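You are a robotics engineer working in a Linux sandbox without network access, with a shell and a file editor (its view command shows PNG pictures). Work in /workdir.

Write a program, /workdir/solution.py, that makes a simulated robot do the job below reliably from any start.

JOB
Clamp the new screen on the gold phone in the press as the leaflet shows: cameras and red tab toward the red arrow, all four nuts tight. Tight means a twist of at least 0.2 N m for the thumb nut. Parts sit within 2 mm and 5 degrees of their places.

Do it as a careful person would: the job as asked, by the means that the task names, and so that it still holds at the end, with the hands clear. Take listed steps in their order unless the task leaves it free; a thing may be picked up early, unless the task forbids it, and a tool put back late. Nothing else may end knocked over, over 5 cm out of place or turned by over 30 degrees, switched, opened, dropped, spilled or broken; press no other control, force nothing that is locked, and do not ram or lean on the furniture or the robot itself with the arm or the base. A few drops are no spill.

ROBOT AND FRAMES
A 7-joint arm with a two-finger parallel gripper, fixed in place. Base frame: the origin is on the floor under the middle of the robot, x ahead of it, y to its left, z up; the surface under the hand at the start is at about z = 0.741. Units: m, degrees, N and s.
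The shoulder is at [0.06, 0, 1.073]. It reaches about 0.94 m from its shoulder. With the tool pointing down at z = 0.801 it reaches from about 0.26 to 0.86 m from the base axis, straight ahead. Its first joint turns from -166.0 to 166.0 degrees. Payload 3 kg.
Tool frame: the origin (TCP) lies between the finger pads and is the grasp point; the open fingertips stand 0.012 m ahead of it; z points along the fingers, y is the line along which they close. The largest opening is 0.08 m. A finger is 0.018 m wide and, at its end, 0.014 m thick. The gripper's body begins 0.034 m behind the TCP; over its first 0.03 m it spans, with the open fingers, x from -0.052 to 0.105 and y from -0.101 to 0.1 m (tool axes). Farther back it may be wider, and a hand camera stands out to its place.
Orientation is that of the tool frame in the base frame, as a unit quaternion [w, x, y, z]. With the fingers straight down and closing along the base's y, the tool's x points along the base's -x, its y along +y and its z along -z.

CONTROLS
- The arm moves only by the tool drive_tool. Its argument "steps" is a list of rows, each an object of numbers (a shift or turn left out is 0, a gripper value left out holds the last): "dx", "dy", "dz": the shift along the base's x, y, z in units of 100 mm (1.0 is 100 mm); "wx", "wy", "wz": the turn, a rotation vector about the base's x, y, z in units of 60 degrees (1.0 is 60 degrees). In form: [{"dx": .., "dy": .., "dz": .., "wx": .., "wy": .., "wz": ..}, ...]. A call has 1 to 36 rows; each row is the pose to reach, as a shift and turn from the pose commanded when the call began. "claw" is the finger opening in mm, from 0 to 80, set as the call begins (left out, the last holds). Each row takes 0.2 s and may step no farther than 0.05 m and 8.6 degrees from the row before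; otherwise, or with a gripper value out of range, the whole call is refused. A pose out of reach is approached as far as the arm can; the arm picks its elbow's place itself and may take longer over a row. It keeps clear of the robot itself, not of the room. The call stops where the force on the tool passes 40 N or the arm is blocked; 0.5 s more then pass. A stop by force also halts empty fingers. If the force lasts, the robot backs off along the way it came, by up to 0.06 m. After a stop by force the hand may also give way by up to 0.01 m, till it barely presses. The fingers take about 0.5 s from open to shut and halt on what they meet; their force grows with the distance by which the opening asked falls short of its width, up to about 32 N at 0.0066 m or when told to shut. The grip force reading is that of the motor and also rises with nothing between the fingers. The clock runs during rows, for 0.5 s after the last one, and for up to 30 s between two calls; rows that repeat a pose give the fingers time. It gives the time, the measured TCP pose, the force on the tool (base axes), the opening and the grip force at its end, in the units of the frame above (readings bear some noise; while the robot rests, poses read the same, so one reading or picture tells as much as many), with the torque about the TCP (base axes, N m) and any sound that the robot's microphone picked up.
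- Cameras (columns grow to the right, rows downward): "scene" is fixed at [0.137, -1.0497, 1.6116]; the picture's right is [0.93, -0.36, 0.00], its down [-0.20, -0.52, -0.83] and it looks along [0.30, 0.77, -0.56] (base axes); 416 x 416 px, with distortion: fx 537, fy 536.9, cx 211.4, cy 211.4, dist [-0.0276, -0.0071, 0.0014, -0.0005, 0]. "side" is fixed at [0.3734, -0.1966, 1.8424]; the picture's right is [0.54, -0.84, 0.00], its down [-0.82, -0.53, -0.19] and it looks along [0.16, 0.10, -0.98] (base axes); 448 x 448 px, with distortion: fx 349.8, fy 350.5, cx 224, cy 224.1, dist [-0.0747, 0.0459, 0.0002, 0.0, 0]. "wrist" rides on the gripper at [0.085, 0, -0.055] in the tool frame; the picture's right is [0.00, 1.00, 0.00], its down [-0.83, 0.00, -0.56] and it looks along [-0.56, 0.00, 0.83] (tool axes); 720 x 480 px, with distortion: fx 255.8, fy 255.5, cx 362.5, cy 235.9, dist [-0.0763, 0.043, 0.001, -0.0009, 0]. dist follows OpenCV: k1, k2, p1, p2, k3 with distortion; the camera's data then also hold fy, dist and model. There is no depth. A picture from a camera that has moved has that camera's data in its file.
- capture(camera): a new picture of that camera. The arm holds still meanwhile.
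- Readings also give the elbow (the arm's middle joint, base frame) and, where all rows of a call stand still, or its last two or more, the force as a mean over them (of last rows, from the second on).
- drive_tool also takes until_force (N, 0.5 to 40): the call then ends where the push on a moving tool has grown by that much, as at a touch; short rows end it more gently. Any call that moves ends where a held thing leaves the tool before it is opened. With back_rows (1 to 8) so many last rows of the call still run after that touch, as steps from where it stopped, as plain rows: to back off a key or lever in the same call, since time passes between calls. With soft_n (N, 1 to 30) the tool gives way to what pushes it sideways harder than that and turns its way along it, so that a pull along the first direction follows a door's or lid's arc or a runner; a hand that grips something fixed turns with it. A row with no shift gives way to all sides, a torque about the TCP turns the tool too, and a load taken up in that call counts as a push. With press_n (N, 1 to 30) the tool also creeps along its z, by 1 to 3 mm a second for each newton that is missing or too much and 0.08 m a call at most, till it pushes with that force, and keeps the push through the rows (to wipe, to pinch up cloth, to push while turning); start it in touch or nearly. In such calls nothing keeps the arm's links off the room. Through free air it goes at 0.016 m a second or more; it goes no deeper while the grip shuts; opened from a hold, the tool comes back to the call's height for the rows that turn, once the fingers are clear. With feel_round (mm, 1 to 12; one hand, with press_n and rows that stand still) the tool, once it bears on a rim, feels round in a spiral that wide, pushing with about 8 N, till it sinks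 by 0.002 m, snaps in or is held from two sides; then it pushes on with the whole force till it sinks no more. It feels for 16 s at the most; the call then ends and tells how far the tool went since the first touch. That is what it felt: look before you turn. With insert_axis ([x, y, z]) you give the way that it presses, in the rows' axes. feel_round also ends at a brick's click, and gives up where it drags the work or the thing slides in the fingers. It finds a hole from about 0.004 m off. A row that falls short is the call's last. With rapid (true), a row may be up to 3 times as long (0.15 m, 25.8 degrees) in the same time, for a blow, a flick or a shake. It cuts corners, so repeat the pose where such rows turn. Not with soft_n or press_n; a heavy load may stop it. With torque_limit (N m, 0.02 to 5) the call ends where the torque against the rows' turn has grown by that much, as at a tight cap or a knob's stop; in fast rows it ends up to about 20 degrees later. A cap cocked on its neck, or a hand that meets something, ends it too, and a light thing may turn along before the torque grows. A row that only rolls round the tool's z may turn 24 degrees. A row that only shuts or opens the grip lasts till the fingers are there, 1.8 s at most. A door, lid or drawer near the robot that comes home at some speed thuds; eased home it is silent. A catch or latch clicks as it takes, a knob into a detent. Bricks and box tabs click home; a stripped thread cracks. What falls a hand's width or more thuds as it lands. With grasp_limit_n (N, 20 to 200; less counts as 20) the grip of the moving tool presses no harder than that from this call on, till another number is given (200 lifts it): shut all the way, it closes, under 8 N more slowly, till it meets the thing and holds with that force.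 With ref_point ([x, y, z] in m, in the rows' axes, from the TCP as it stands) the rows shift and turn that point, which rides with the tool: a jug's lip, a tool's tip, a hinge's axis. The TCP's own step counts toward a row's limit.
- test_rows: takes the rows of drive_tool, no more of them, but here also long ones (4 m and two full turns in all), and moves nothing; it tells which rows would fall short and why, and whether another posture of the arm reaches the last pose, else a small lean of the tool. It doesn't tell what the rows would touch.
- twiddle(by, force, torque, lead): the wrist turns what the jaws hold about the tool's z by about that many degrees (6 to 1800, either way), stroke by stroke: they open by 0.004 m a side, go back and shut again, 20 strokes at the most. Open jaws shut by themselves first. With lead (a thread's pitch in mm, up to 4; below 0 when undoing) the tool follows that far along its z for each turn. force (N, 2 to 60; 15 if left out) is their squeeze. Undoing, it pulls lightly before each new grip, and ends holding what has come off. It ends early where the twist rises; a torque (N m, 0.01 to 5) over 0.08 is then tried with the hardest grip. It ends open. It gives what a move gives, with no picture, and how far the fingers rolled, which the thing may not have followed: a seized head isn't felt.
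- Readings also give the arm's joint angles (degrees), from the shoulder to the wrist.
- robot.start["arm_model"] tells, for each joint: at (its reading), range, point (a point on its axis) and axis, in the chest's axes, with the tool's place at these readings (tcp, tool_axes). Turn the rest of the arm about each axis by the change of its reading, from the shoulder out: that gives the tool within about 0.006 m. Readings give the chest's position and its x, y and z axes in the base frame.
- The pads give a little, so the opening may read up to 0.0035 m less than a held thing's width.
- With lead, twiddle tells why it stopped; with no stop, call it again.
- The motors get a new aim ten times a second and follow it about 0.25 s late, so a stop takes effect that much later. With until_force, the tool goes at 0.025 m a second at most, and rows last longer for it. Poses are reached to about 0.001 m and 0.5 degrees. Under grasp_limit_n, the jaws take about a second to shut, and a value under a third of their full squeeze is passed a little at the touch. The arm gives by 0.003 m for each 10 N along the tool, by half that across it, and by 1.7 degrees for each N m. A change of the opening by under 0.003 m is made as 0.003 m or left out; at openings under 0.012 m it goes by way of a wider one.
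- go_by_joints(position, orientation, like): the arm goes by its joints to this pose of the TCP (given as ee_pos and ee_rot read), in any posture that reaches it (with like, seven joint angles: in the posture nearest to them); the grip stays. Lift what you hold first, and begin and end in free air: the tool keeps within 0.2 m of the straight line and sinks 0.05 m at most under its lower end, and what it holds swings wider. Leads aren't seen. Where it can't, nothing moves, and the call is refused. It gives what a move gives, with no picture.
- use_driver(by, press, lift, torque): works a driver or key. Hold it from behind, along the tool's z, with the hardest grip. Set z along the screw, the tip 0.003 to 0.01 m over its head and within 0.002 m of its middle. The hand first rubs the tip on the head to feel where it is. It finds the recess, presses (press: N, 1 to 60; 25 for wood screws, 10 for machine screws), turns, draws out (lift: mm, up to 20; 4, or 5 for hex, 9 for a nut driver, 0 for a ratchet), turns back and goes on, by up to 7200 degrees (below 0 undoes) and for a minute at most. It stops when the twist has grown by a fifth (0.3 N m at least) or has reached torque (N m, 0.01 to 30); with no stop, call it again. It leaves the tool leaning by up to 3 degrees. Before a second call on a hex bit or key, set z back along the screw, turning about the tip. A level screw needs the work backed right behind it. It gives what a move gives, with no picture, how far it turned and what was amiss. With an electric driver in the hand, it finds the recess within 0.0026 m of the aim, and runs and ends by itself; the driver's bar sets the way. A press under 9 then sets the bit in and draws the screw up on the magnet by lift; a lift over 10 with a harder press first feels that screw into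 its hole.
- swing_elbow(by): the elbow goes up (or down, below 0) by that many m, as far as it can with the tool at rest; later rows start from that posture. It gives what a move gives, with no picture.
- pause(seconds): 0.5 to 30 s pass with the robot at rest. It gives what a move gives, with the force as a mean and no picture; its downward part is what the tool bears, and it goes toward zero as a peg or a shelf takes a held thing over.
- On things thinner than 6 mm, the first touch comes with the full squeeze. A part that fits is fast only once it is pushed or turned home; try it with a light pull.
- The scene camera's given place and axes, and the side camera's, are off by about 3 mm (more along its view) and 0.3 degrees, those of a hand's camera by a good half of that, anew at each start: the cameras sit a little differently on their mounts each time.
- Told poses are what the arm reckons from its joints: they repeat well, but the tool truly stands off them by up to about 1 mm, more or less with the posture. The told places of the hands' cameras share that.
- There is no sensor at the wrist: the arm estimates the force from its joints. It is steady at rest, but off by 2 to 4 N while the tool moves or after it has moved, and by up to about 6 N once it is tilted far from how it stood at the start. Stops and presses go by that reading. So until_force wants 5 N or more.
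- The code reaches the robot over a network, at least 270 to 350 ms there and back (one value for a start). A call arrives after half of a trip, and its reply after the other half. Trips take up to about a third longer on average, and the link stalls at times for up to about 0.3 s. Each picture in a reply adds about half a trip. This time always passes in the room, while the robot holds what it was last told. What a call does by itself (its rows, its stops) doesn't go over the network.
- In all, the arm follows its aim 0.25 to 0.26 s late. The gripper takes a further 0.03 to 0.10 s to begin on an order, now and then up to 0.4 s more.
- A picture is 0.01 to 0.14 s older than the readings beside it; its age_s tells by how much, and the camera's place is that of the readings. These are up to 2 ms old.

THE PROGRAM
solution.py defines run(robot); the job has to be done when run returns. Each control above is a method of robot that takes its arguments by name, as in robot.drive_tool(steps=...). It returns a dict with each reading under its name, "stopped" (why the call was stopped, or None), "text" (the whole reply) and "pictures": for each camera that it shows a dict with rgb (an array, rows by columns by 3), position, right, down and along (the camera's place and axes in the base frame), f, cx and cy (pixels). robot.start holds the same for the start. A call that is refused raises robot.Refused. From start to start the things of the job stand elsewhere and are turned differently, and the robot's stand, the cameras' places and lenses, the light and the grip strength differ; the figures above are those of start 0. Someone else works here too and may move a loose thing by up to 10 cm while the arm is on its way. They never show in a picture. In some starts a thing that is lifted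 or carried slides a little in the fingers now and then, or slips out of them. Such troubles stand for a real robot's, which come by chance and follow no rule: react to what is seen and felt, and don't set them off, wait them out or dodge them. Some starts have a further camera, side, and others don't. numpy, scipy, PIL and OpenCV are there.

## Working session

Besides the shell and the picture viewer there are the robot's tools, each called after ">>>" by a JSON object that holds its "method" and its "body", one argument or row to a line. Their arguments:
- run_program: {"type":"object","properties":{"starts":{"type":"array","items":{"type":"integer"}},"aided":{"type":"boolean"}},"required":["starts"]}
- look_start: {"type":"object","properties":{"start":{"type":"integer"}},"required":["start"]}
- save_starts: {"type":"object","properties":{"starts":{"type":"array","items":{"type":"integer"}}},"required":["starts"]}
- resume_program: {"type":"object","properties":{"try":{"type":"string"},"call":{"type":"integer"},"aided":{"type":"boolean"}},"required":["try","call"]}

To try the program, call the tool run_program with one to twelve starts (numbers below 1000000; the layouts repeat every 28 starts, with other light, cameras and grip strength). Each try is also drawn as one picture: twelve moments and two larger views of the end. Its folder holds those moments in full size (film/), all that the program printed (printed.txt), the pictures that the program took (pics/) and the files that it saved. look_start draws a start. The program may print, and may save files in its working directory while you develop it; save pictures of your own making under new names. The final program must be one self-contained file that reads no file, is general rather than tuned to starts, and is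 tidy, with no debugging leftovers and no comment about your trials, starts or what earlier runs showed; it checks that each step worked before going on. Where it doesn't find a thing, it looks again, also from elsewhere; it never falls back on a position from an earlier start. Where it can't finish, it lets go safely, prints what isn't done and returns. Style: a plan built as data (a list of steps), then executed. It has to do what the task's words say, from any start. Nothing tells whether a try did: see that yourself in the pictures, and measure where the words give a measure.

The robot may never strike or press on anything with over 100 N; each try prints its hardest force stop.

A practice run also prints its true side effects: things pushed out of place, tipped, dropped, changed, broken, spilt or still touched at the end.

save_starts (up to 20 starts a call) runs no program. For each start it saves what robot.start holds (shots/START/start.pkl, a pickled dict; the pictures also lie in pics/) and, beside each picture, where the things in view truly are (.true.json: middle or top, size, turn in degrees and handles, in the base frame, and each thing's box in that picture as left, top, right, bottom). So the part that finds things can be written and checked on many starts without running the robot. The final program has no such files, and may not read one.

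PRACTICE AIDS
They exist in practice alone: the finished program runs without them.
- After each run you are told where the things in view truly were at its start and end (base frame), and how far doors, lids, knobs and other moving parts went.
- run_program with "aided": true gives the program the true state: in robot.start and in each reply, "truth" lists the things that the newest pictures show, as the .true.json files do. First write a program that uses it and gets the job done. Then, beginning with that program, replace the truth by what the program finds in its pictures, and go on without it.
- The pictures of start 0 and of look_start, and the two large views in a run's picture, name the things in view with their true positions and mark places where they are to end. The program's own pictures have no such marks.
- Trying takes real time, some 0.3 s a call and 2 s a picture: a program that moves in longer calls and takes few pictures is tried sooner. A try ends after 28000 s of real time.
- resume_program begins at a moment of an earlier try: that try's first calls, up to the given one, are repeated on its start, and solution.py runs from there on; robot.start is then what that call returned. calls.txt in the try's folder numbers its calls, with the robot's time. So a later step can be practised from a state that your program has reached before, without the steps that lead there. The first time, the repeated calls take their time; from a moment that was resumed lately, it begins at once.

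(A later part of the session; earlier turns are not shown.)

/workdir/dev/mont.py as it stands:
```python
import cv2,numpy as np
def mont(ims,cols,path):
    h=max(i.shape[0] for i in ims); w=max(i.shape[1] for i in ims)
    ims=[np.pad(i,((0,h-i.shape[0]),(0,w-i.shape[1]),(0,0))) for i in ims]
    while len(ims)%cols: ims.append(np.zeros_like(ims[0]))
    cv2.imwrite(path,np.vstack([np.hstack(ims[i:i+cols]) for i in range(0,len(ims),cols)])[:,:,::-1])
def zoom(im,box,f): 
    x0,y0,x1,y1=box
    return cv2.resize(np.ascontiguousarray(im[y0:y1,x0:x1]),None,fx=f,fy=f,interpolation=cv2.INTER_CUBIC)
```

View /workdir/view/a.png

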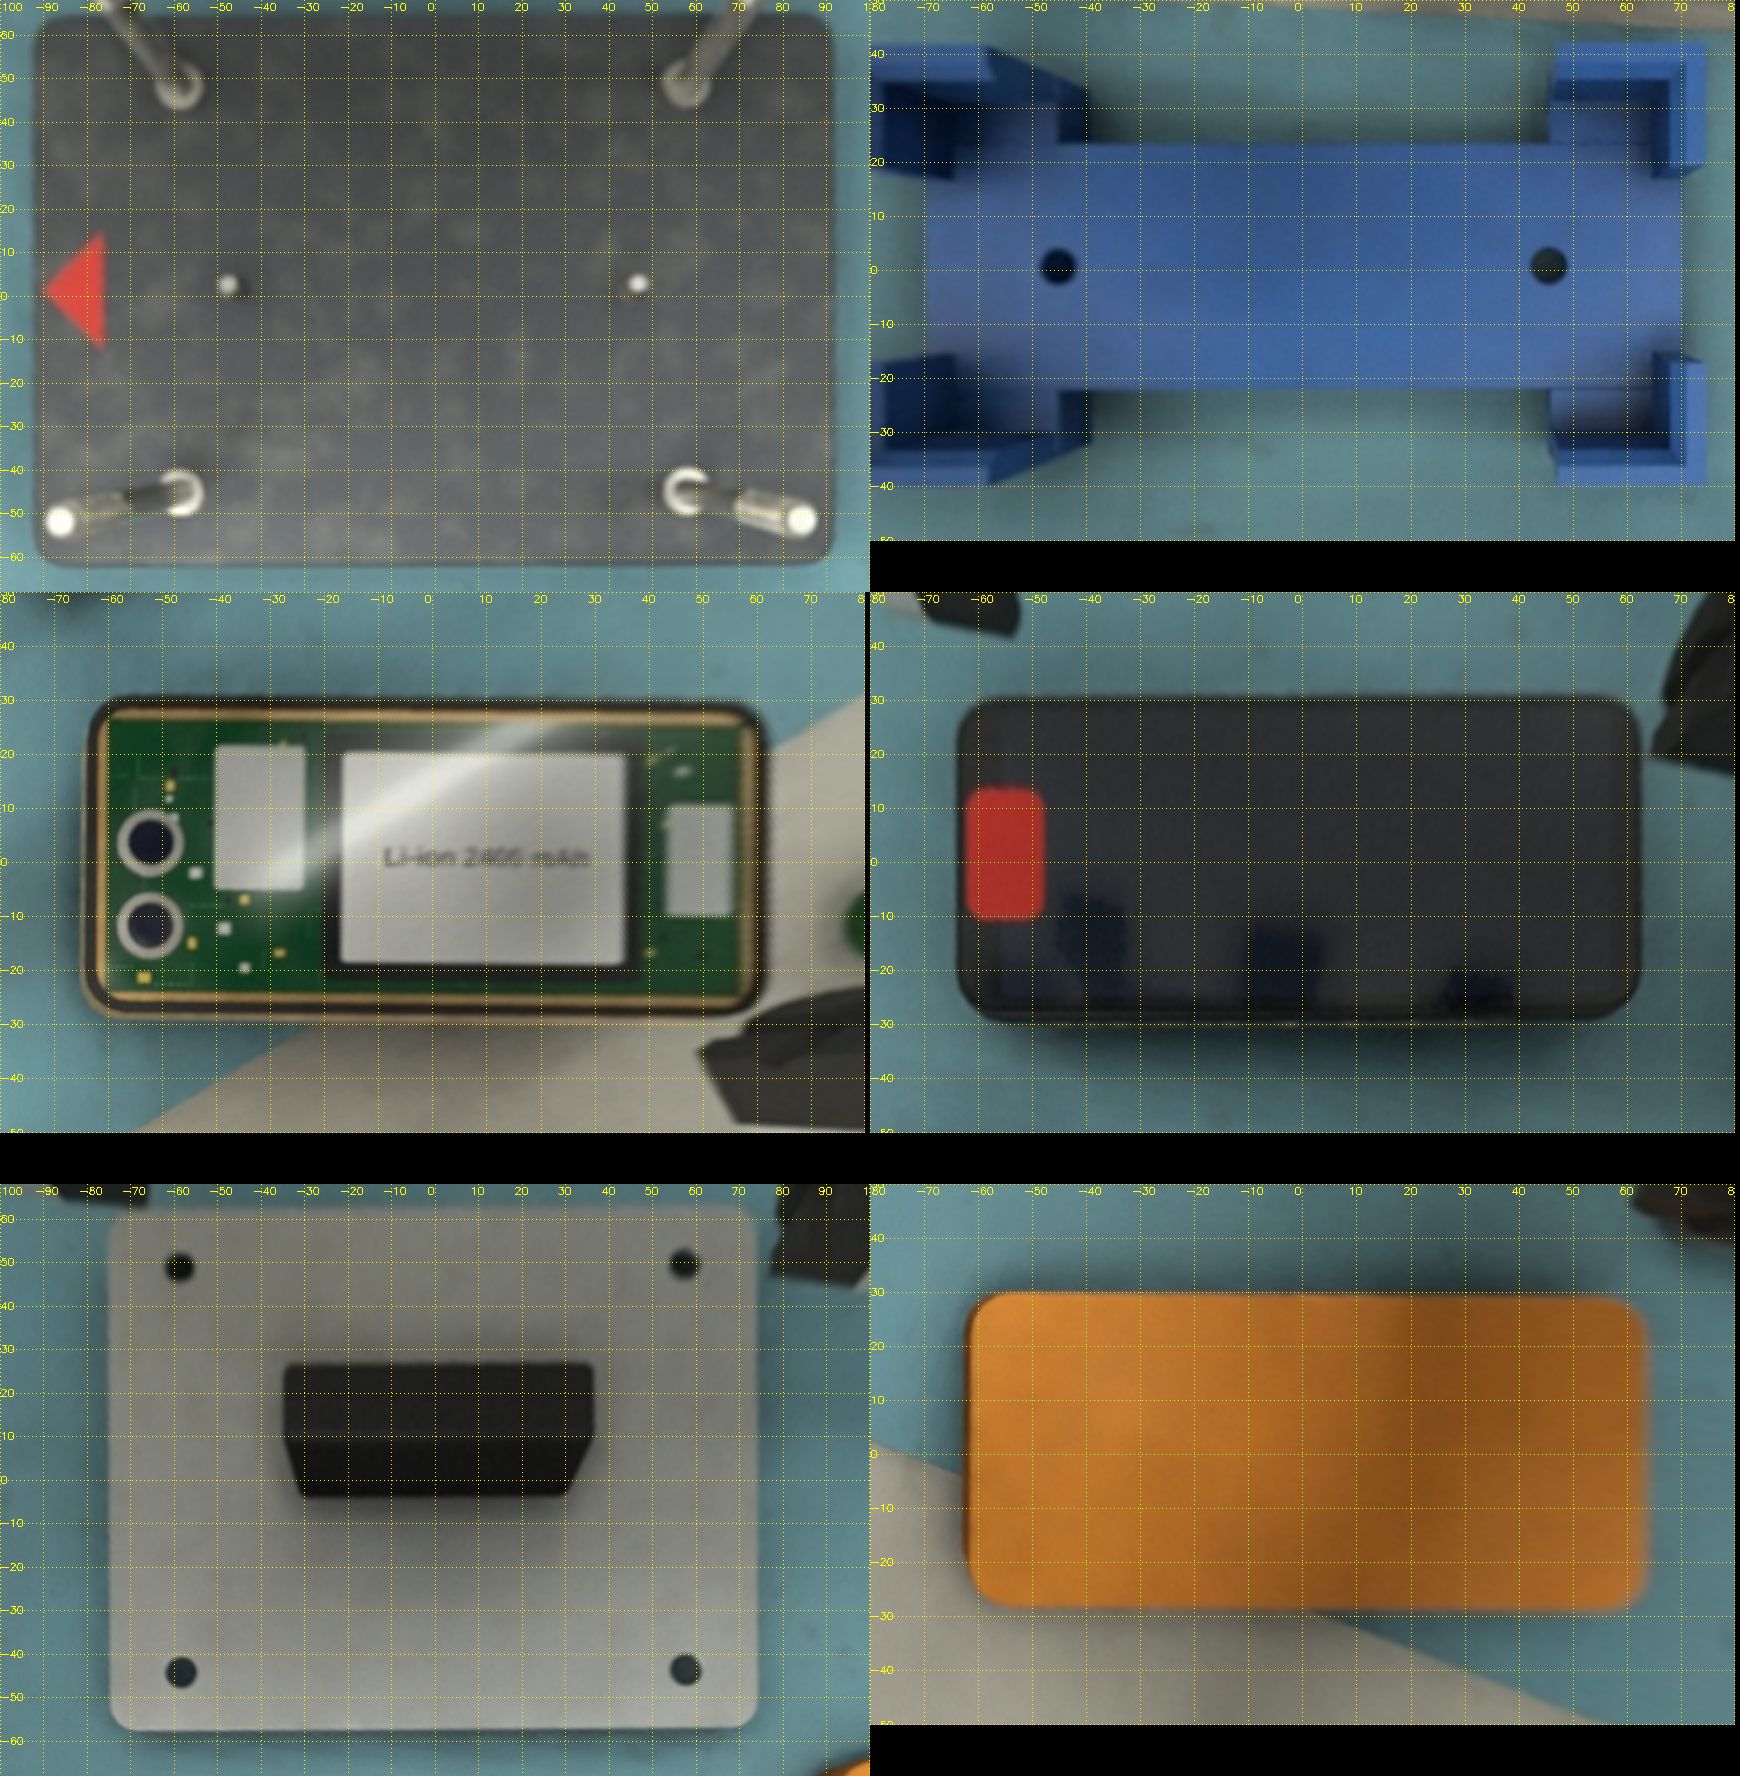

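```bash
cd /workdir; mkdir -p src; cat > src/a_head.py <<'E'
"""Clamp a new screen on the gold phone in the press, in the leaflet's order.

Lengths are in metres and angles in degrees. A pose is a 4 x 4 matrix. The frame of a part has
its origin in the middle of its underside, x along its length and z up. On the press base, the
phone and the screen, -x is the end with the arrow, the cameras and the red tab.
"""
import itertools

import cv2
import numpy as np
from scipy import ndimage
from scipy.spatial import ConvexHull
from scipy.spatial.transform import Rotation

MM = 0.001
UP = np.array([0.0, 0.0, 1.0])


class Trouble(Exception):
    """A step did not work out."""


# ---------------------------------------------------------------------------------------------
# Poses
# ---------------------------------------------------------------------------------------------

def pose(position=(0, 0, 0), turn=(0, 0, 0)):
    """The pose with this position and rotation vector."""
    result = np.eye(4)
    result[:3, :3] = Rotation.from_rotvec(turn, degrees=True).as_matrix()
    result[:3, 3] = position
    return result


def level(position, heading=0.0):
    return pose(position, (0, 0, heading))


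def inverse(frame):
    return np.linalg.inv(frame)


def apply(frame, points):
    return np.asarray(points) @ frame[:3, :3].T + frame[:3, 3]


def shifted(frame, shift):
    return pose(shift) @ frame


def turn_between(first, second):
    """The rotation vector, in the outer frame's axes, that turns the first pose into the second."""
    return Rotation.from_matrix(second[:3, :3] @ first[:3, :3].T).as_rotvec(degrees=True)


def gap_between(first, second):
    return np.linalg.norm(second[:3, 3] - first[:3, 3])


def yaw_of(frame):
    return np.degrees(np.arctan2(frame[1, 0], frame[0, 0]))


def tilt_of(frame):
    return np.degrees(np.arccos(np.clip(frame[2, 2], -1, 1)))


def wrap(angle, period=360.0):
    return (angle + period / 2) % period - period / 2


def unit(vectors):
    return vectors / np.linalg.norm(vectors, axis=-1, keepdims=True)


E
cat > src/b_shape.py <<'E'
# ---------------------------------------------------------------------------------------------
# Shapes of the parts
# ---------------------------------------------------------------------------------------------

# Mixes of red, green and blue that are higher inside a contour than outside it.
ANY = (0.0, 0.0, 0.0)
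DARK = (-0.58, -0.58, -0.58)
LIGHT = (0.58, 0.58, 0.58)
BLUE = (-0.3, -0.7, 1.0)
YELLOW = (0.9, 0.0, -0.9)
GREEN = (-0.4, 1.0, -0.6)
RED = (1.0, -0.7, -0.3)


def oblong(length, width, radius=0.0, at=(0, 0)):
    """The corners of a rounded rectangle, counter-clockwise, in millimetres."""
    corners = []
    for quarter, sign in enumerate(((1, 1), (-1, 1), (-1, -1), (1, -1))):
        centre = np.multiply(sign, (length / 2 - radius, width / 2 - radius)) + at
        for angle in (quarter + np.linspace(0, 1, 6 if radius else 1)) * np.pi / 2:
            corners.append(centre + radius * np.array([np.cos(angle), np.sin(angle)]))
    return np.array(corners)


def circle(diameter, at=(0, 0), sides=24):
    angles = np.arange(sides) * 2 * np.pi / sides
    return np.c_[np.cos(angles), np.sin(angles)] * diameter / 2 + at


class Shape:
    """Convex solids, with the edges along which a picture of them is measured."""

    def __init__(self):
        self.solids, self.corners, self.edges = [], [], []

    def solid(self, corners):
        corners = np.asarray(corners) * MM
        self.corners.append(corners)
        self.solids.append(np.unique(ConvexHull(corners).equations.round(8), axis=0))
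        return self

    def line(self, start, end, colour, is_mark):
        length = np.linalg.norm(end - start)
        count = max(1, round(length / 2.3))
        for share in (np.arange(count) + 0.5) / count:
            point = (start + share * (end - start)) * MM
            self.edges.append(np.r_[point, (end - start) / length, colour, is_mark])

    def contour(self, outline, height, colour, is_mark=True):
        """A level contour. A mark counts wherever it is seen, any other only as silhouette."""
        ring = np.c_[outline, np.full(len(outline), height)]
        for start, end in zip(ring, np.roll(ring, -1, axis=0)):
            self.line(start, end, colour, is_mark)
        return self

    def prism(self, outline, bottom, top, colour=None):
        """An upright solid. With a colour, its silhouette is measured too."""
        self.solid([(x, y, z) for x, y in outline for z in (bottom, top)])
        if colour is not None:
            self.contour(outline, top, colour, False).contour(outline, bottom, colour, False)
            for corner in outline:
                self.line(np.r_[corner, bottom], np.r_[corner, top], colour, False)
        return self

    def depth(self, frame, origin, rays):
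        """How far along each ray the shape at this pose is met; infinite where it is not."""
        origin, rays = apply(inverse(frame), origin), rays @ frame[:3, :3]
        nearest = np.full(len(rays), np.inf)
        for planes in self.solids:
            rate = rays @ planes[:, :3].T + 1e-12
            reach = -(planes[:, :3] @ origin + planes[:, 3]) / rate
            enter = np.where(rate < 0, reach, 0).max(axis=1)
            leave = np.where(rate > 0, reach, np.inf).min(axis=1)
            nearest = np.where(enter < leave, np.minimum(nearest, enter), nearest)
        return nearest


def hand_shape(opening):
    """The fingers and the gripper's body in the tool frame, drawn a little large."""
    shape, half = Shape(), opening / MM / 2
    for side in (-1, 1):
        shape.solid([(x, side * (half + y), z) for x in (-11, 11)
                     for y, z in ((-1.5, 13), (15, 13), (-1.5, -10), (21, -10))])
        shape.solid([(x, side * (half + y), z) for x in (-13, 13)
                     for y, z in ((-1, -8), (19, -6), (-1, -36), (30, -36))])
    return shape.prism(oblong(44, 210), -100, -33)


E
cat > src/c_vision.py <<'E'
# ---------------------------------------------------------------------------------------------
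# Measuring poses in pictures
# ---------------------------------------------------------------------------------------------

class View:
    """A picture with its camera. The camera frame has x to the right, y down and z ahead."""

    def __init__(self, picture, tool=None, opening=0.08):
        self.image = np.asarray(picture["rgb"], np.float32)
        self.told = pose(picture["position"])
        axes = np.c_[picture["right"], picture["down"], picture["along"]]
        self.told[:3, :3] = Rotation.from_matrix(axes).as_matrix()
        self.frame = self.told
        self.focal = np.array([picture["f"], picture.get("fy", picture["f"])])
        self.centre = np.array([picture["cx"], picture["cy"]])
        self.dist = np.r_[picture.get("dist", ()), np.zeros(5)][:5]
        self.tool = tool
        self.blockers = [] if tool is None else [(hand_shape(opening), tool)]

    def pixels(self, local):
        """Where points given in the camera frame show."""
        depth = np.maximum(local[..., 2], 1e-4)
        x, y = np.clip(local[..., 0] / depth, -3, 3), np.clip(local[..., 1] / depth, -3, 3)
        k1, k2, p1, p2, k3 = self.dist
        square = x * x + y * y
        bounded = np.minimum(square, 2 * np.sum((self.centre / self.focal) ** 2))
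        gain = 1 + bounded * (k1 + bounded * (k2 + bounded * k3))
        u = x * gain + 2 * p1 * x * y + p2 * (square + 2 * x * x)
        v = y * gain + 2 * p2 * x * y + p1 * (square + 2 * y * y)
        return np.stack([u, v], -1) * self.focal + self.centre

    def project(self, points):
        return self.pixels(apply(inverse(self.frame), points))

    def contains(self, pixels, margin=0):
        size = np.array(self.image.shape[1::-1])
        return ((pixels >= margin) & (pixels <= size - 1 - margin)).all(axis=-1)

    def sample(self, pixels):
        pixels = pixels.astype(np.float32)
        return cv2.remap(self.image, pixels[..., 0], pixels[..., 1], cv2.INTER_CUBIC,
                         borderMode=cv2.BORDER_REPLICATE)

    def hidden(self, points, blockers=()):
        """Which points lie behind the hand or behind one of the (shape, pose) blockers."""
        eye = self.frame[:3, 3]
        hidden = np.zeros(len(points), bool)
        for shape, frame in [*self.blockers, *blockers]:
            hidden |= shape.depth(frame, eye, points - eye) < 0.998
        return hidden


def visible_edges(view, shape, frame, blockers):
    """The edge points that the view shows: own coordinates, pixels, outward normals, colours."""
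    edges = np.asarray(shape.edges)
    points, along = apply(frame, edges[:, :3]), edges[:, 3:6] @ frame[:3, :3].T
    eye = view.frame[:3, 3]
    keep = view.contains(view.project(points), 6)
    keep[keep] = shape.depth(frame, eye, points[keep] - eye) > 0.994
    edges, points, along = edges[keep], points[keep], along[keep]
    rays, is_mark = points - eye, edges[:, 9] > 0
    across = unit(np.cross(rays, along)) * np.linalg.norm(rays, axis=1)[:, None] / view.focal[0]

    def free(offset):
        return np.isinf(shape.depth(frame, eye, rays + offset * across))

    one_side, other_side = free(0.03) & free(3), free(-0.03) & free(-3)
    keep = is_mark | (one_side != other_side)
    across[~is_mark & other_side] *= -1
    for offset in (-3, 3):
        keep &= ~view.hidden(points + offset * across, blockers)
        keep &= ~is_mark | (shape.depth(frame, eye, rays + offset * across) > 0.96)
    points, along, across = points[keep], along[keep], across[keep]
    pixels = view.project(points)
    normals = unit(view.project(points + 1e-4 * along) - pixels)[:, ::-1] * (1, -1)
    normals *= np.sign(np.sum(normals * (view.project(points + across) - pixels), 1))[:, None]
    return edges[keep, :3], pixels, normals, edges[keep, 6:9]


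def match_edges(view, shape, frame, blockers, reach):
    """Find the shape's edges within reach pixels of where the pose puts them.

    Returns their own coordinates, the pixels found, the normals and weights (0 where none).
    """
    local, pixels, normals, colours = visible_edges(view, shape, frame, blockers)
    if not len(local):
        return local, pixels, normals, np.zeros(0)
    offsets = np.arange(-reach - 2.5, reach + 2.6, 0.5)
    lines = pixels[:, None] + offsets[:, None] * normals[:, None]
    along = normals[:, None, ::-1] * (1, -1)
    profiles = sum(view.sample(lines + step * along) for step in (-1, 0, 1)) / 3
    slopes = -2 * ndimage.gaussian_filter1d(profiles, 1.4, axis=1, order=1, mode="nearest")
    strength = np.where(colours.any(axis=1)[:, None], np.einsum("nkc,nc->nk", slopes, colours),
                        np.linalg.norm(slopes, axis=2))
    peaks = (strength > np.roll(strength, 1, 1)) & (strength >= np.roll(strength, -1, 1))
    peaks &= np.abs(offsets) <= reach
    score = peaks * np.sqrt(np.maximum(strength, 0)) * np.exp(-0.7 * (offsets / reach) ** 2)
    best, rows = np.clip(score.argmax(axis=1), 1, len(offsets) - 2), np.arange(len(local))
    before, top, after = (strength[rows, best + step] for step in (-1, 0, 1))
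    found = offsets[best] + 0.25 * (before - after) / np.minimum(before - 2 * top + after, -1e-6)
    weights = np.clip((top - 2.5) / 8, 0, 1) * (score.max(axis=1) > 0)
    return local, pixels + np.clip(found, -reach, reach)[:, None] * normals, normals, weights


def solve(errors, weights, spread, values, scale):
    """Robust least squares; the values are drawn toward zero with the given spreads."""
    for _ in range(4):
        now = errors(values)
        slopes = np.array([errors(values + 1e-3 * step) - now for step in np.eye(len(values))]).T
        slopes *= 1e3
        trust = weights / (1 + (now / scale) ** 2) ** 2
        normal = slopes.T @ (slopes * trust[:, None]) + np.diag(1 / spread ** 2)
        values = values - np.linalg.solve(normal, slopes.T @ (trust * now) + values / spread ** 2)
    return values, normal


def nudge(values):
    """The small motion given as three millimetres and three degrees."""
    return pose(values[:3] * MM, values[3:6])


E
cat > dev/models0.py <<'E'
POSTS=lambda x,y:[(x,y),(-x,y),(-x,-y),(x,-y)]
def base(L=180,W=124,r=8,h=13,px=56,py=45,d=5.6,top=77,wd=11,wh=1,ax0=-88,ax1=-74,ay=12.5):
    s=Shape().prism(oblong(L,W,r),0,h)
    s.contour(oblong(L,W,r),h,ANY,False)
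    for p in POSTS(px,py):
        s.prism(circle(d,p,12),h,top-1.5)
        s.contour(circle(wd,p,12),h+wh,LIGHT)
    s.contour(np.array([(ax0,0),(ax1,-ay),(ax1,ay)]),h,RED)
    return s
def mould(L=136,W=69,fw=44,h=10,top=26,bx=44,by=15,hx=44,hd=6.4,wall=5):
    s=Shape().prism(oblong(L,fw),0,h,BLUE)
    for sx,sy in POSTS(1,1):
        s.prism(oblong(L/2-bx,W/2-by,0,(sx*(L/2+bx)/2,sy*(W/2+by)/2)),0,h,BLUE)
        s.prism(oblong(L/2-bx,wall,0,(sx*(L/2+bx)/2,sy*(W-wall)/2)),0,top,BLUE)
        s.prism(oblong(wall,W/2-by,0,(sx*(L-wall)/2,sy*(W/2+by)/2)),0,top,BLUE)
    for x in (-hx,hx): s.contour(circle(hd,(x,0),12),h,DARK)
    return s
def plate(L=144,W=116,r=6,h=6,px=56,py=45,hd=7,hl=58,hw=14,top=26):
    s=Shape().prism(oblong(L,W,r),0,h).contour(oblong(L,W,r),h,ANY,False)
    s.prism(oblong(hl,hw,2),h,top)
    for p in POSTS(px,py): s.contour(circle(hd,p,12),h,DARK)
    return s
def handle(hl=58,hw=14,top=26,h=6,r=2): return Shape().prism(oblong(hl,hw,r),h,top,DARK)
def pad(L=123,W=57,r=8,h=10): return Shape().prism(oblong(L,W,r),0,h,YELLOW)
def screen(L=124,W=58,r=8,h=3,tx=-53.5,tl=14,tw=24):
    return Shape().prism(oblong(L,W,r),0,h).contour(oblong(L,W,r),h,ANY,False).contour(oblong(tl,tw,3,(tx,0)),h,RED)
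def phone(L=124,W=58,r=8,h=8,hz=7.5,bx=10,bl=51,bw=38,sx=-30,sy=7.5,sl=16.5,sw=26,tx=49,tl=12,tw=20,cx=-50,cy0=3,cy1=-12,cd=8.5):
    s=Shape().prism(oblong(L,W,r),0,hz).contour(oblong(L,W,r),hz,ANY,False)
    s.contour(oblong(bl,bw,0,(bx,0)),hz,LIGHT).contour(oblong(sl,sw,0,(sx,sy)),hz,LIGHT).contour(oblong(tl,tw,0,(tx,0)),hz,LIGHT)
    for y in (cy0,cy1): s.contour(circle(cd,(cx,y),12),hz,DARK)
    return s
def buffer(D=17.5,h=16,hd=6.6): return Shape().prism(circle(D),0,h,GREEN).contour(circle(hd,sides=16),h,DARK)
def nut(D=26.5,z0=6,z1=14,h=15,hd=6): return Shape().prism(circle(D),z0,z1,YELLOW).contour(circle(hd,sides=16),h,DARK)
E
cat > dev/ba.py <<'E'
import sys,pickle,inspect; sys.path.insert(0,'dev')
from mont import *
for f in ('src/a_head.py','src/b_shape.py','src/c_vision.py','dev/models0.py'): exec(open(f).read())
def tool_of(r):
    q=r['ee_rot']; T=pose(r['ee_pos']); T[:3,:3]=Rotation.from_quat([*q[1:],q[0]]).as_matrix(); return T
def load(path):
    out=[]
    for n,r,o in pickle.load(open(path,'rb')):
        if 'wrist' in o['pictures']:
            v=View(o['pictures']['wrist'],tool_of(r),r['opening']); v.name=n; v.reading=r; v.truth=o.get('truth'); out.append(v)
    return out
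def draw(v,shape,F,blockers=(),z=3,pad=15):
    l,p,n,w=match_edges(v,shape,F,blockers,2); q=v.project(apply(F,l))
    x0,y0=np.maximum(q.min(0)-pad,0).astype(int); x1,y1=(q.max(0)+pad).astype(int)
    if z<0: z=-z/max(x1-x0,(y1-y0)*1.3)
    im=zoom(v.image.astype(np.uint8),(x0,y0,x1,y1),z)
    for a,b,ww in zip(q,p,w):
        a=((a-(x0,y0)+.5)*z-.5); b=((b-(x0,y0)+.5)*z-.5)
        cv2.circle(im,tuple((a*16).astype(int)),12,(255,0,255) if ww>0 else (255,255,0),-1,cv2.LINE_AA,4)
    return im
def ba(views,fn,F,free=(),cam=np.zeros(6),camfree=True,kin=0.0,dims=None,sched=(8,5,3,2,2),tilt=0.01):
    d={k:p.default for k,p in inspect.signature(fn).parameters.items()}; d.update(dims or {})
    cam=cam.copy(); K=np.zeros((len(views),3))
    for reach in sched:
        sh=fn(**d); E=np.asarray(sh.edges)[:,:3]
        dE=[]
        for k in free:
            e2=np.asarray(fn(**{**d,k:d[k]+1e-3}).edges)[:,:3]; dE.append((e2-E)/1e-3)
        M=[]
        for v,k in zip(views,K):
            v.frame=shifted(v.told@nudge(cam),k*MM); l,p,n,w=match_edges(v,sh,F,(),reach)
            idx=np.array([np.argmin(abs(E-x).sum(1)) for x in l],int); M.append((l,p,n,w,idx))
        nf=len(free)
        def err(x):
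            out=[]
            for i,(v,(l,p,n,w,idx)) in enumerate(zip(views,M)):
                l2=l+sum(x[12+j]*dE[j][idx] for j in range(nf))
                C=shifted(v.told@nudge(x[6:12]),x[12+nf+3*i:15+nf+3*i]*MM)
                out.append(np.sum((v.pixels(apply(inverse(C)@F@nudge(x[:6]),l2))-p)*n,1))
            return np.concatenate(out)
        sp=np.r_[50,50,50,tilt,tilt,50,[5]*3,[.5]*3,[10]*nf,[max(kin,1e-4)]*(3*len(views))]
        x0=np.r_[np.zeros(6),cam,np.zeros(nf),K.ravel()]
        if not camfree:
            sp[6:12]=1e-4; c0=cam.copy(); e0=err; err=lambda x:e0(np.r_[x[:6],x[6:12]+c0,x[12:]]); x0[6:12]=0
        W=np.concatenate([m[3] for m in M])
        x,N=solve(err,W,sp,x0,max(0.6,reach/3))
        r=err(x)
        F=F@nudge(x[:6]); cam=x[6:12]+(0 if camfree else c0); K=x[12+nf:].reshape(-1,3)
        for j,k in enumerate(free): d[k]+=x[12+j]
    sd=np.sqrt(np.diag(np.linalg.inv(N)))
    for v,k in zip(views,K): v.frame=shifted(v.told@nudge(cam),k*MM)
    print(fn.__name__,'pos',(F[:3,3]*1000).round(2),'yaw %.2f tilt %.2f'%(yaw_of(F),tilt_of(F)),'med|r| %.3f'%np.median(abs(r[W>0])),'inl %.2f'%np.mean((abs(r)<1)&(W>0)))
    if camfree: print('   cam',cam.round(2),'sd',sd[6:12].round(2))
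    if free: print('   ',', '.join('%s=%.2f(%.2f)'%(k,d[k],sd[12+j]) for j,k in enumerate(free)))
    if kin: print('   kin',K.round(1).tolist())
    return F,cam,d
E
cat > dev/t1.py <<'E'
exec(open('dev/ba.py').read())
V=load('runs/005_start19/log.pkl')
g=lambda n:[v for v in V if v.name==n]
F,cam,d=ba(g('press base'),base,level([.649,.081,.742],-90),sched=(10,8,5,3))
F,cam,d=ba(g('press base'),base,F,cam=cam,free='r px py wd wh ax0 ax1 ay'.split(),sched=(3,2,2))
F,cam,d=ba(g('press base'),base,F,cam=cam,dims=d,free='W r px py wd wh ax0 ax1 ay'.split(),sched=(2,2),kin=0.5)
mont([draw(v,base(**d),F,z=-600) for v in g('press base')[1::2]],3,'view/a.png')
E
time python3 dev/t1.py
```

```text
base pos [650.74  81.59 744.06] yaw -89.66 tilt 0.01 med|r| 0.216 inl 0.91
   cam [-0.71  0.23  2.2  -0.1   0.29 -0.14] sd [0.19 0.18 0.11 0.04 0.06 0.07]
base pos [650.75  81.54 743.85] yaw -89.68 tilt 0.02 med|r| 0.168 inl 0.99
   cam [-0.64  0.32  2.38 -0.06  0.26 -0.13] sd [0.18 0.18 0.12 0.04 0.06 0.07]
    r=7.33(0.19), px=56.02(0.06), py=45.00(0.06), wd=10.56(0.09), wh=2.82(0.15), ax0=-87.52(0.21), ax1=-73.98(0.08), ay=13.63(0.23)
base pos [650.75  81.53 744.1 ] yaw -89.81 tilt 0.02 med|r| 0.114 inl 0.99
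   cam [-0.54  0.31  2.17 -0.09  0.21 -0.01] sd [0.35 0.45 0.62 0.05 0.12 0.16]
    W=123.97(0.06), r=7.36(0.19), px=56.03(0.06), py=45.01(0.06), wd=10.56(0.09), wh=2.76(0.15), ax0=-87.31(0.17), ax1=-73.94(0.07), ay=13.63(0.19)
   kin [[0.1, -0.1, 0.0], [-0.1, 0.1, 0.1], [0.0, 0.0, -0.2], [0.1, -0.0, 0.1], [0.0, -0.0, -0.1], [0.1, -0.0, -0.0], [-0.1, 0.1, -0.2], [-0.2, -0.3, 0.1], [-0.0, -0.0, 0.1], [0.1, -0.0, -0.1], [-0.1, 0.2, 0.3]]
real	0m6.682s
user	0m9.385s
sys	0m0.528s
```

View /workdir/view/a.png

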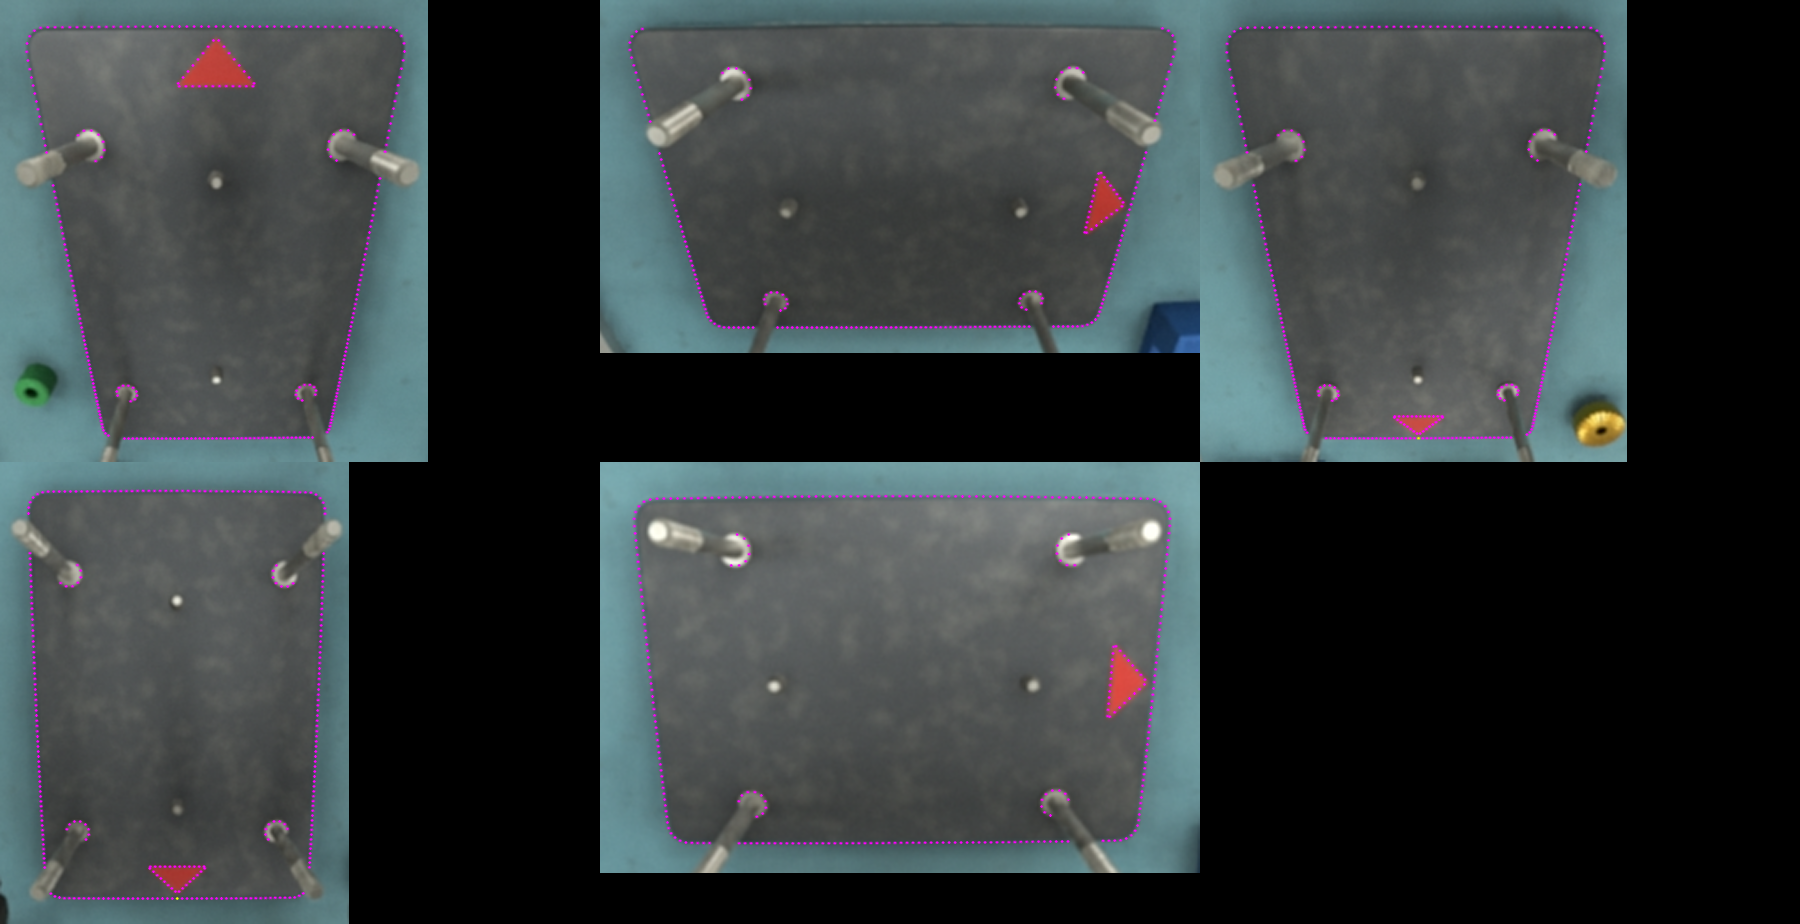

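```bash
cd /workdir; cat > dev/t2.py <<'E'
exec(open('dev/ba.py').read())
V=load('runs/005_start19/log.pkl')
g=lambda n:[v for v in V if v.name==n]
cam=np.array([-0.62,0.31,2.3,-0.07,0.25,-0.1]); k=dict(cam=cam,camfree=False)
ims=[]
def do(n,fn,F,free,show,dims=None,tilt=0.01):
    F,_,d=ba(g(n),fn,F,sched=(10,6,4),dims=dims,tilt=tilt,**k)
    F,_,d=ba(g(n),fn,F,free=free.split(),sched=(4,3,2,2),dims=dims,tilt=tilt,**k)
    for i in show: ims.append(draw(g(n)[i],fn(**d),F,z=-450))
def posts(top=77,d=5.6,d2=4.6,px=56,py=45,pin=20,pd=3,pinx=44):
    s=Shape()
    for p in POSTS(px,py): s.prism(circle(d,p,12),65,top-1,ANY)
    for p in POSTS(px,py): s.contour(circle(d2,p,12),top,ANY)
    for x in (-pinx,pinx): s.contour(circle(pd,(x,0),8),pin,LIGHT)
    return s
F=level([.65075,.08153,.742],-89.7)
do('press base',posts,F,'top d d2 pin pd pinx',[3])
do('phone mould',mould,level([.739,.275,.742],-87),'L W fw h top bx by hx hd wall',[0,2,6])
do('pressure plate',plate,level([.699,-.144,.742],-84),'L W r h px py hd',[0,1])
do('pressure plate',handle,level([.699,-.144,.742],-84),'hl hw top r',[3])
do('pressure pad',pad,level([.594,-.286,.742],21),'L W r h',[0])
do('new screen',screen,level([.612,.277,.756],-79),'L W r tx tl tw',[0,3])
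do('opened gold phone',phone,level([.488,.308,.756],-121),'L W r bx bl bw sx sy sl sw tx tl tw cx cy0 cy1 cd',[0,1])
do('thumb nut',nut,level([.491,-.034,.742],0),'D z0 z1 hd',[0,3])
do('rubber buffer',buffer,level([.422,.206,.740],0),'D h hd',[0,1])
mont(ims,4,'view/a.png')
print([t for t in g('rubber buffer')[0].truth if 'buffer' in t['name']])
E
time python3 dev/t2.py
```

```text
posts pos [650.83  81.65 742.35] yaw -89.75 tilt 0.01 med|r| 0.667 inl 0.66
posts pos [650.77  81.55 740.53] yaw -89.74 tilt 0.01 med|r| 0.345 inl 0.80
    top=78.88(0.25), d=5.96(0.05), d2=4.12(0.06), pin=24.54(0.29), pd=3.62(0.13), pinx=44.03(0.09)
mould pos [739.12 275.02 742.62] yaw -86.73 tilt 0.00 med|r| 0.523 inl 0.74
mould pos [739.04 275.1  743.77] yaw -86.69 tilt 0.01 med|r| 0.290 inl 0.88
    L=135.19(0.07), W=68.90(0.07), fw=43.89(0.08), h=9.04(0.15), top=24.97(0.14), bx=44.46(0.06), by=15.66(0.11), hx=44.00(0.08), hd=6.42(0.11), wall=4.79(0.14)
plate pos [ 699.61 -143.19  744.36] yaw -83.62 tilt 0.00 med|r| 0.199 inl 0.95
plate pos [ 699.61 -143.19  744.39] yaw -83.63 tilt 0.01 med|r| 0.182 inl 0.99
    L=144.07(0.16), W=115.88(0.12), r=6.13(0.30), h=6.00(9.81), px=56.03(0.07), py=45.04(0.08), hd=6.85(0.11)
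handle pos [ 699.48 -143.12  741.85] yaw -82.53 tilt 0.00 med|r| 0.793 inl 0.60
handle pos [ 699.61 -143.28  741.91] yaw -83.45 tilt 0.00 med|r| 0.300 inl 0.76
    hl=59.68(0.27), hw=15.31(0.11), top=24.85(0.28), r=2.79(0.43)
pad pos [ 593.96 -285.28  742.11] yaw 20.69 tilt 0.00 med|r| 0.319 inl 0.88
pad pos [ 593.94 -285.44  743.49] yaw 20.77 tilt 0.00 med|r| 0.138 inl 0.95
    L=123.49(0.16), W=57.53(0.14), r=8.01(0.28), h=8.13(0.26)
screen pos [611.93 277.88 756.4 ] yaw -78.76 tilt 0.02 med|r| 0.363 inl 0.90
screen pos [611.9  278.   756.68] yaw -78.73 tilt 0.02 med|r| 0.147 inl 0.91
    L=123.87(0.20), W=57.44(0.09), r=7.83(0.35), tx=-53.03(0.12), tl=14.04(0.17), tw=23.29(0.21)
phone pos [488.05 308.36 756.53] yaw -121.10 tilt 0.02 med|r| 0.486 inl 0.75
phone pos [488.65 309.04 756.38] yaw -121.38 tilt 0.03 med|r| 0.198 inl 0.92
    L=124.23(0.21), W=58.56(0.14), r=7.65(0.46), bx=11.09(0.11), bl=51.42(0.12), bw=38.32(0.10), sx=-29.66(0.12), sy=6.99(0.12), sl=16.40(0.15), sw=26.29(0.20), tx=50.52(0.12), tl=11.87(0.15), tw=20.27(0.19), cx=-49.37(0.15), cy0=2.40(0.18), cy1=-12.73(0.17), cd=8.49(0.16)
nut pos [491.27 -33.32 742.72] yaw -3.01 tilt 0.00 med|r| 0.681 inl 0.73
nut pos [491.28 -33.33 742.69] yaw -8.03 tilt 0.00 med|r| 0.178 inl 0.99
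    D=26.88(0.12), z0=5.74(0.14), z1=14.24(0.13), hd=6.00(0.16)
buffer pos [421.99 206.32 739.68] yaw 15.78 tilt 0.00 med|r| 0.303 inl 0.84
buffer pos [421.98 206.31 741.5 ] yaw 16.15 tilt 0.00 med|r| 0.157 inl 0.99
    D=17.73(0.16), h=14.11(0.30), hd=6.44(0.17)
[{'name': 'rubber buffer', 'centre': [0.421, 0.206, 0.748], 'size': [0.018, 0.017, 0.016], 'yaw': 14.0, 'tilt': 0, 'foot_top_z': [0.74, 0.756]}, {'name': 'rubber buffer', 'centre': [0.555, 0.024, 0.75], 'size': [0.018, 0.017, 0.016], 'yaw': -174.0, 'tilt': 0, 'foot_top_z': [0.742, 0.758]}, {'name': 'rubber buffer', 'centre': [0.381, -0.02, 0.748], 'size': [0.018, 0.017, 0.016], 'yaw': -147.0, 'tilt': 0, 'foot_top_z': [0.74, 0.756]}, {'name': 'rubber buffer', 'centre': [0.512, 0.096, 0.75], 'size': [0.018, 0.017, 0.016], 'yaw': -100.0, 'tilt': 0, 'foot_top_z': [0.742, 0.758]}]
real	0m14.323s
user	0m19.140s
sys	0m0.480s
```

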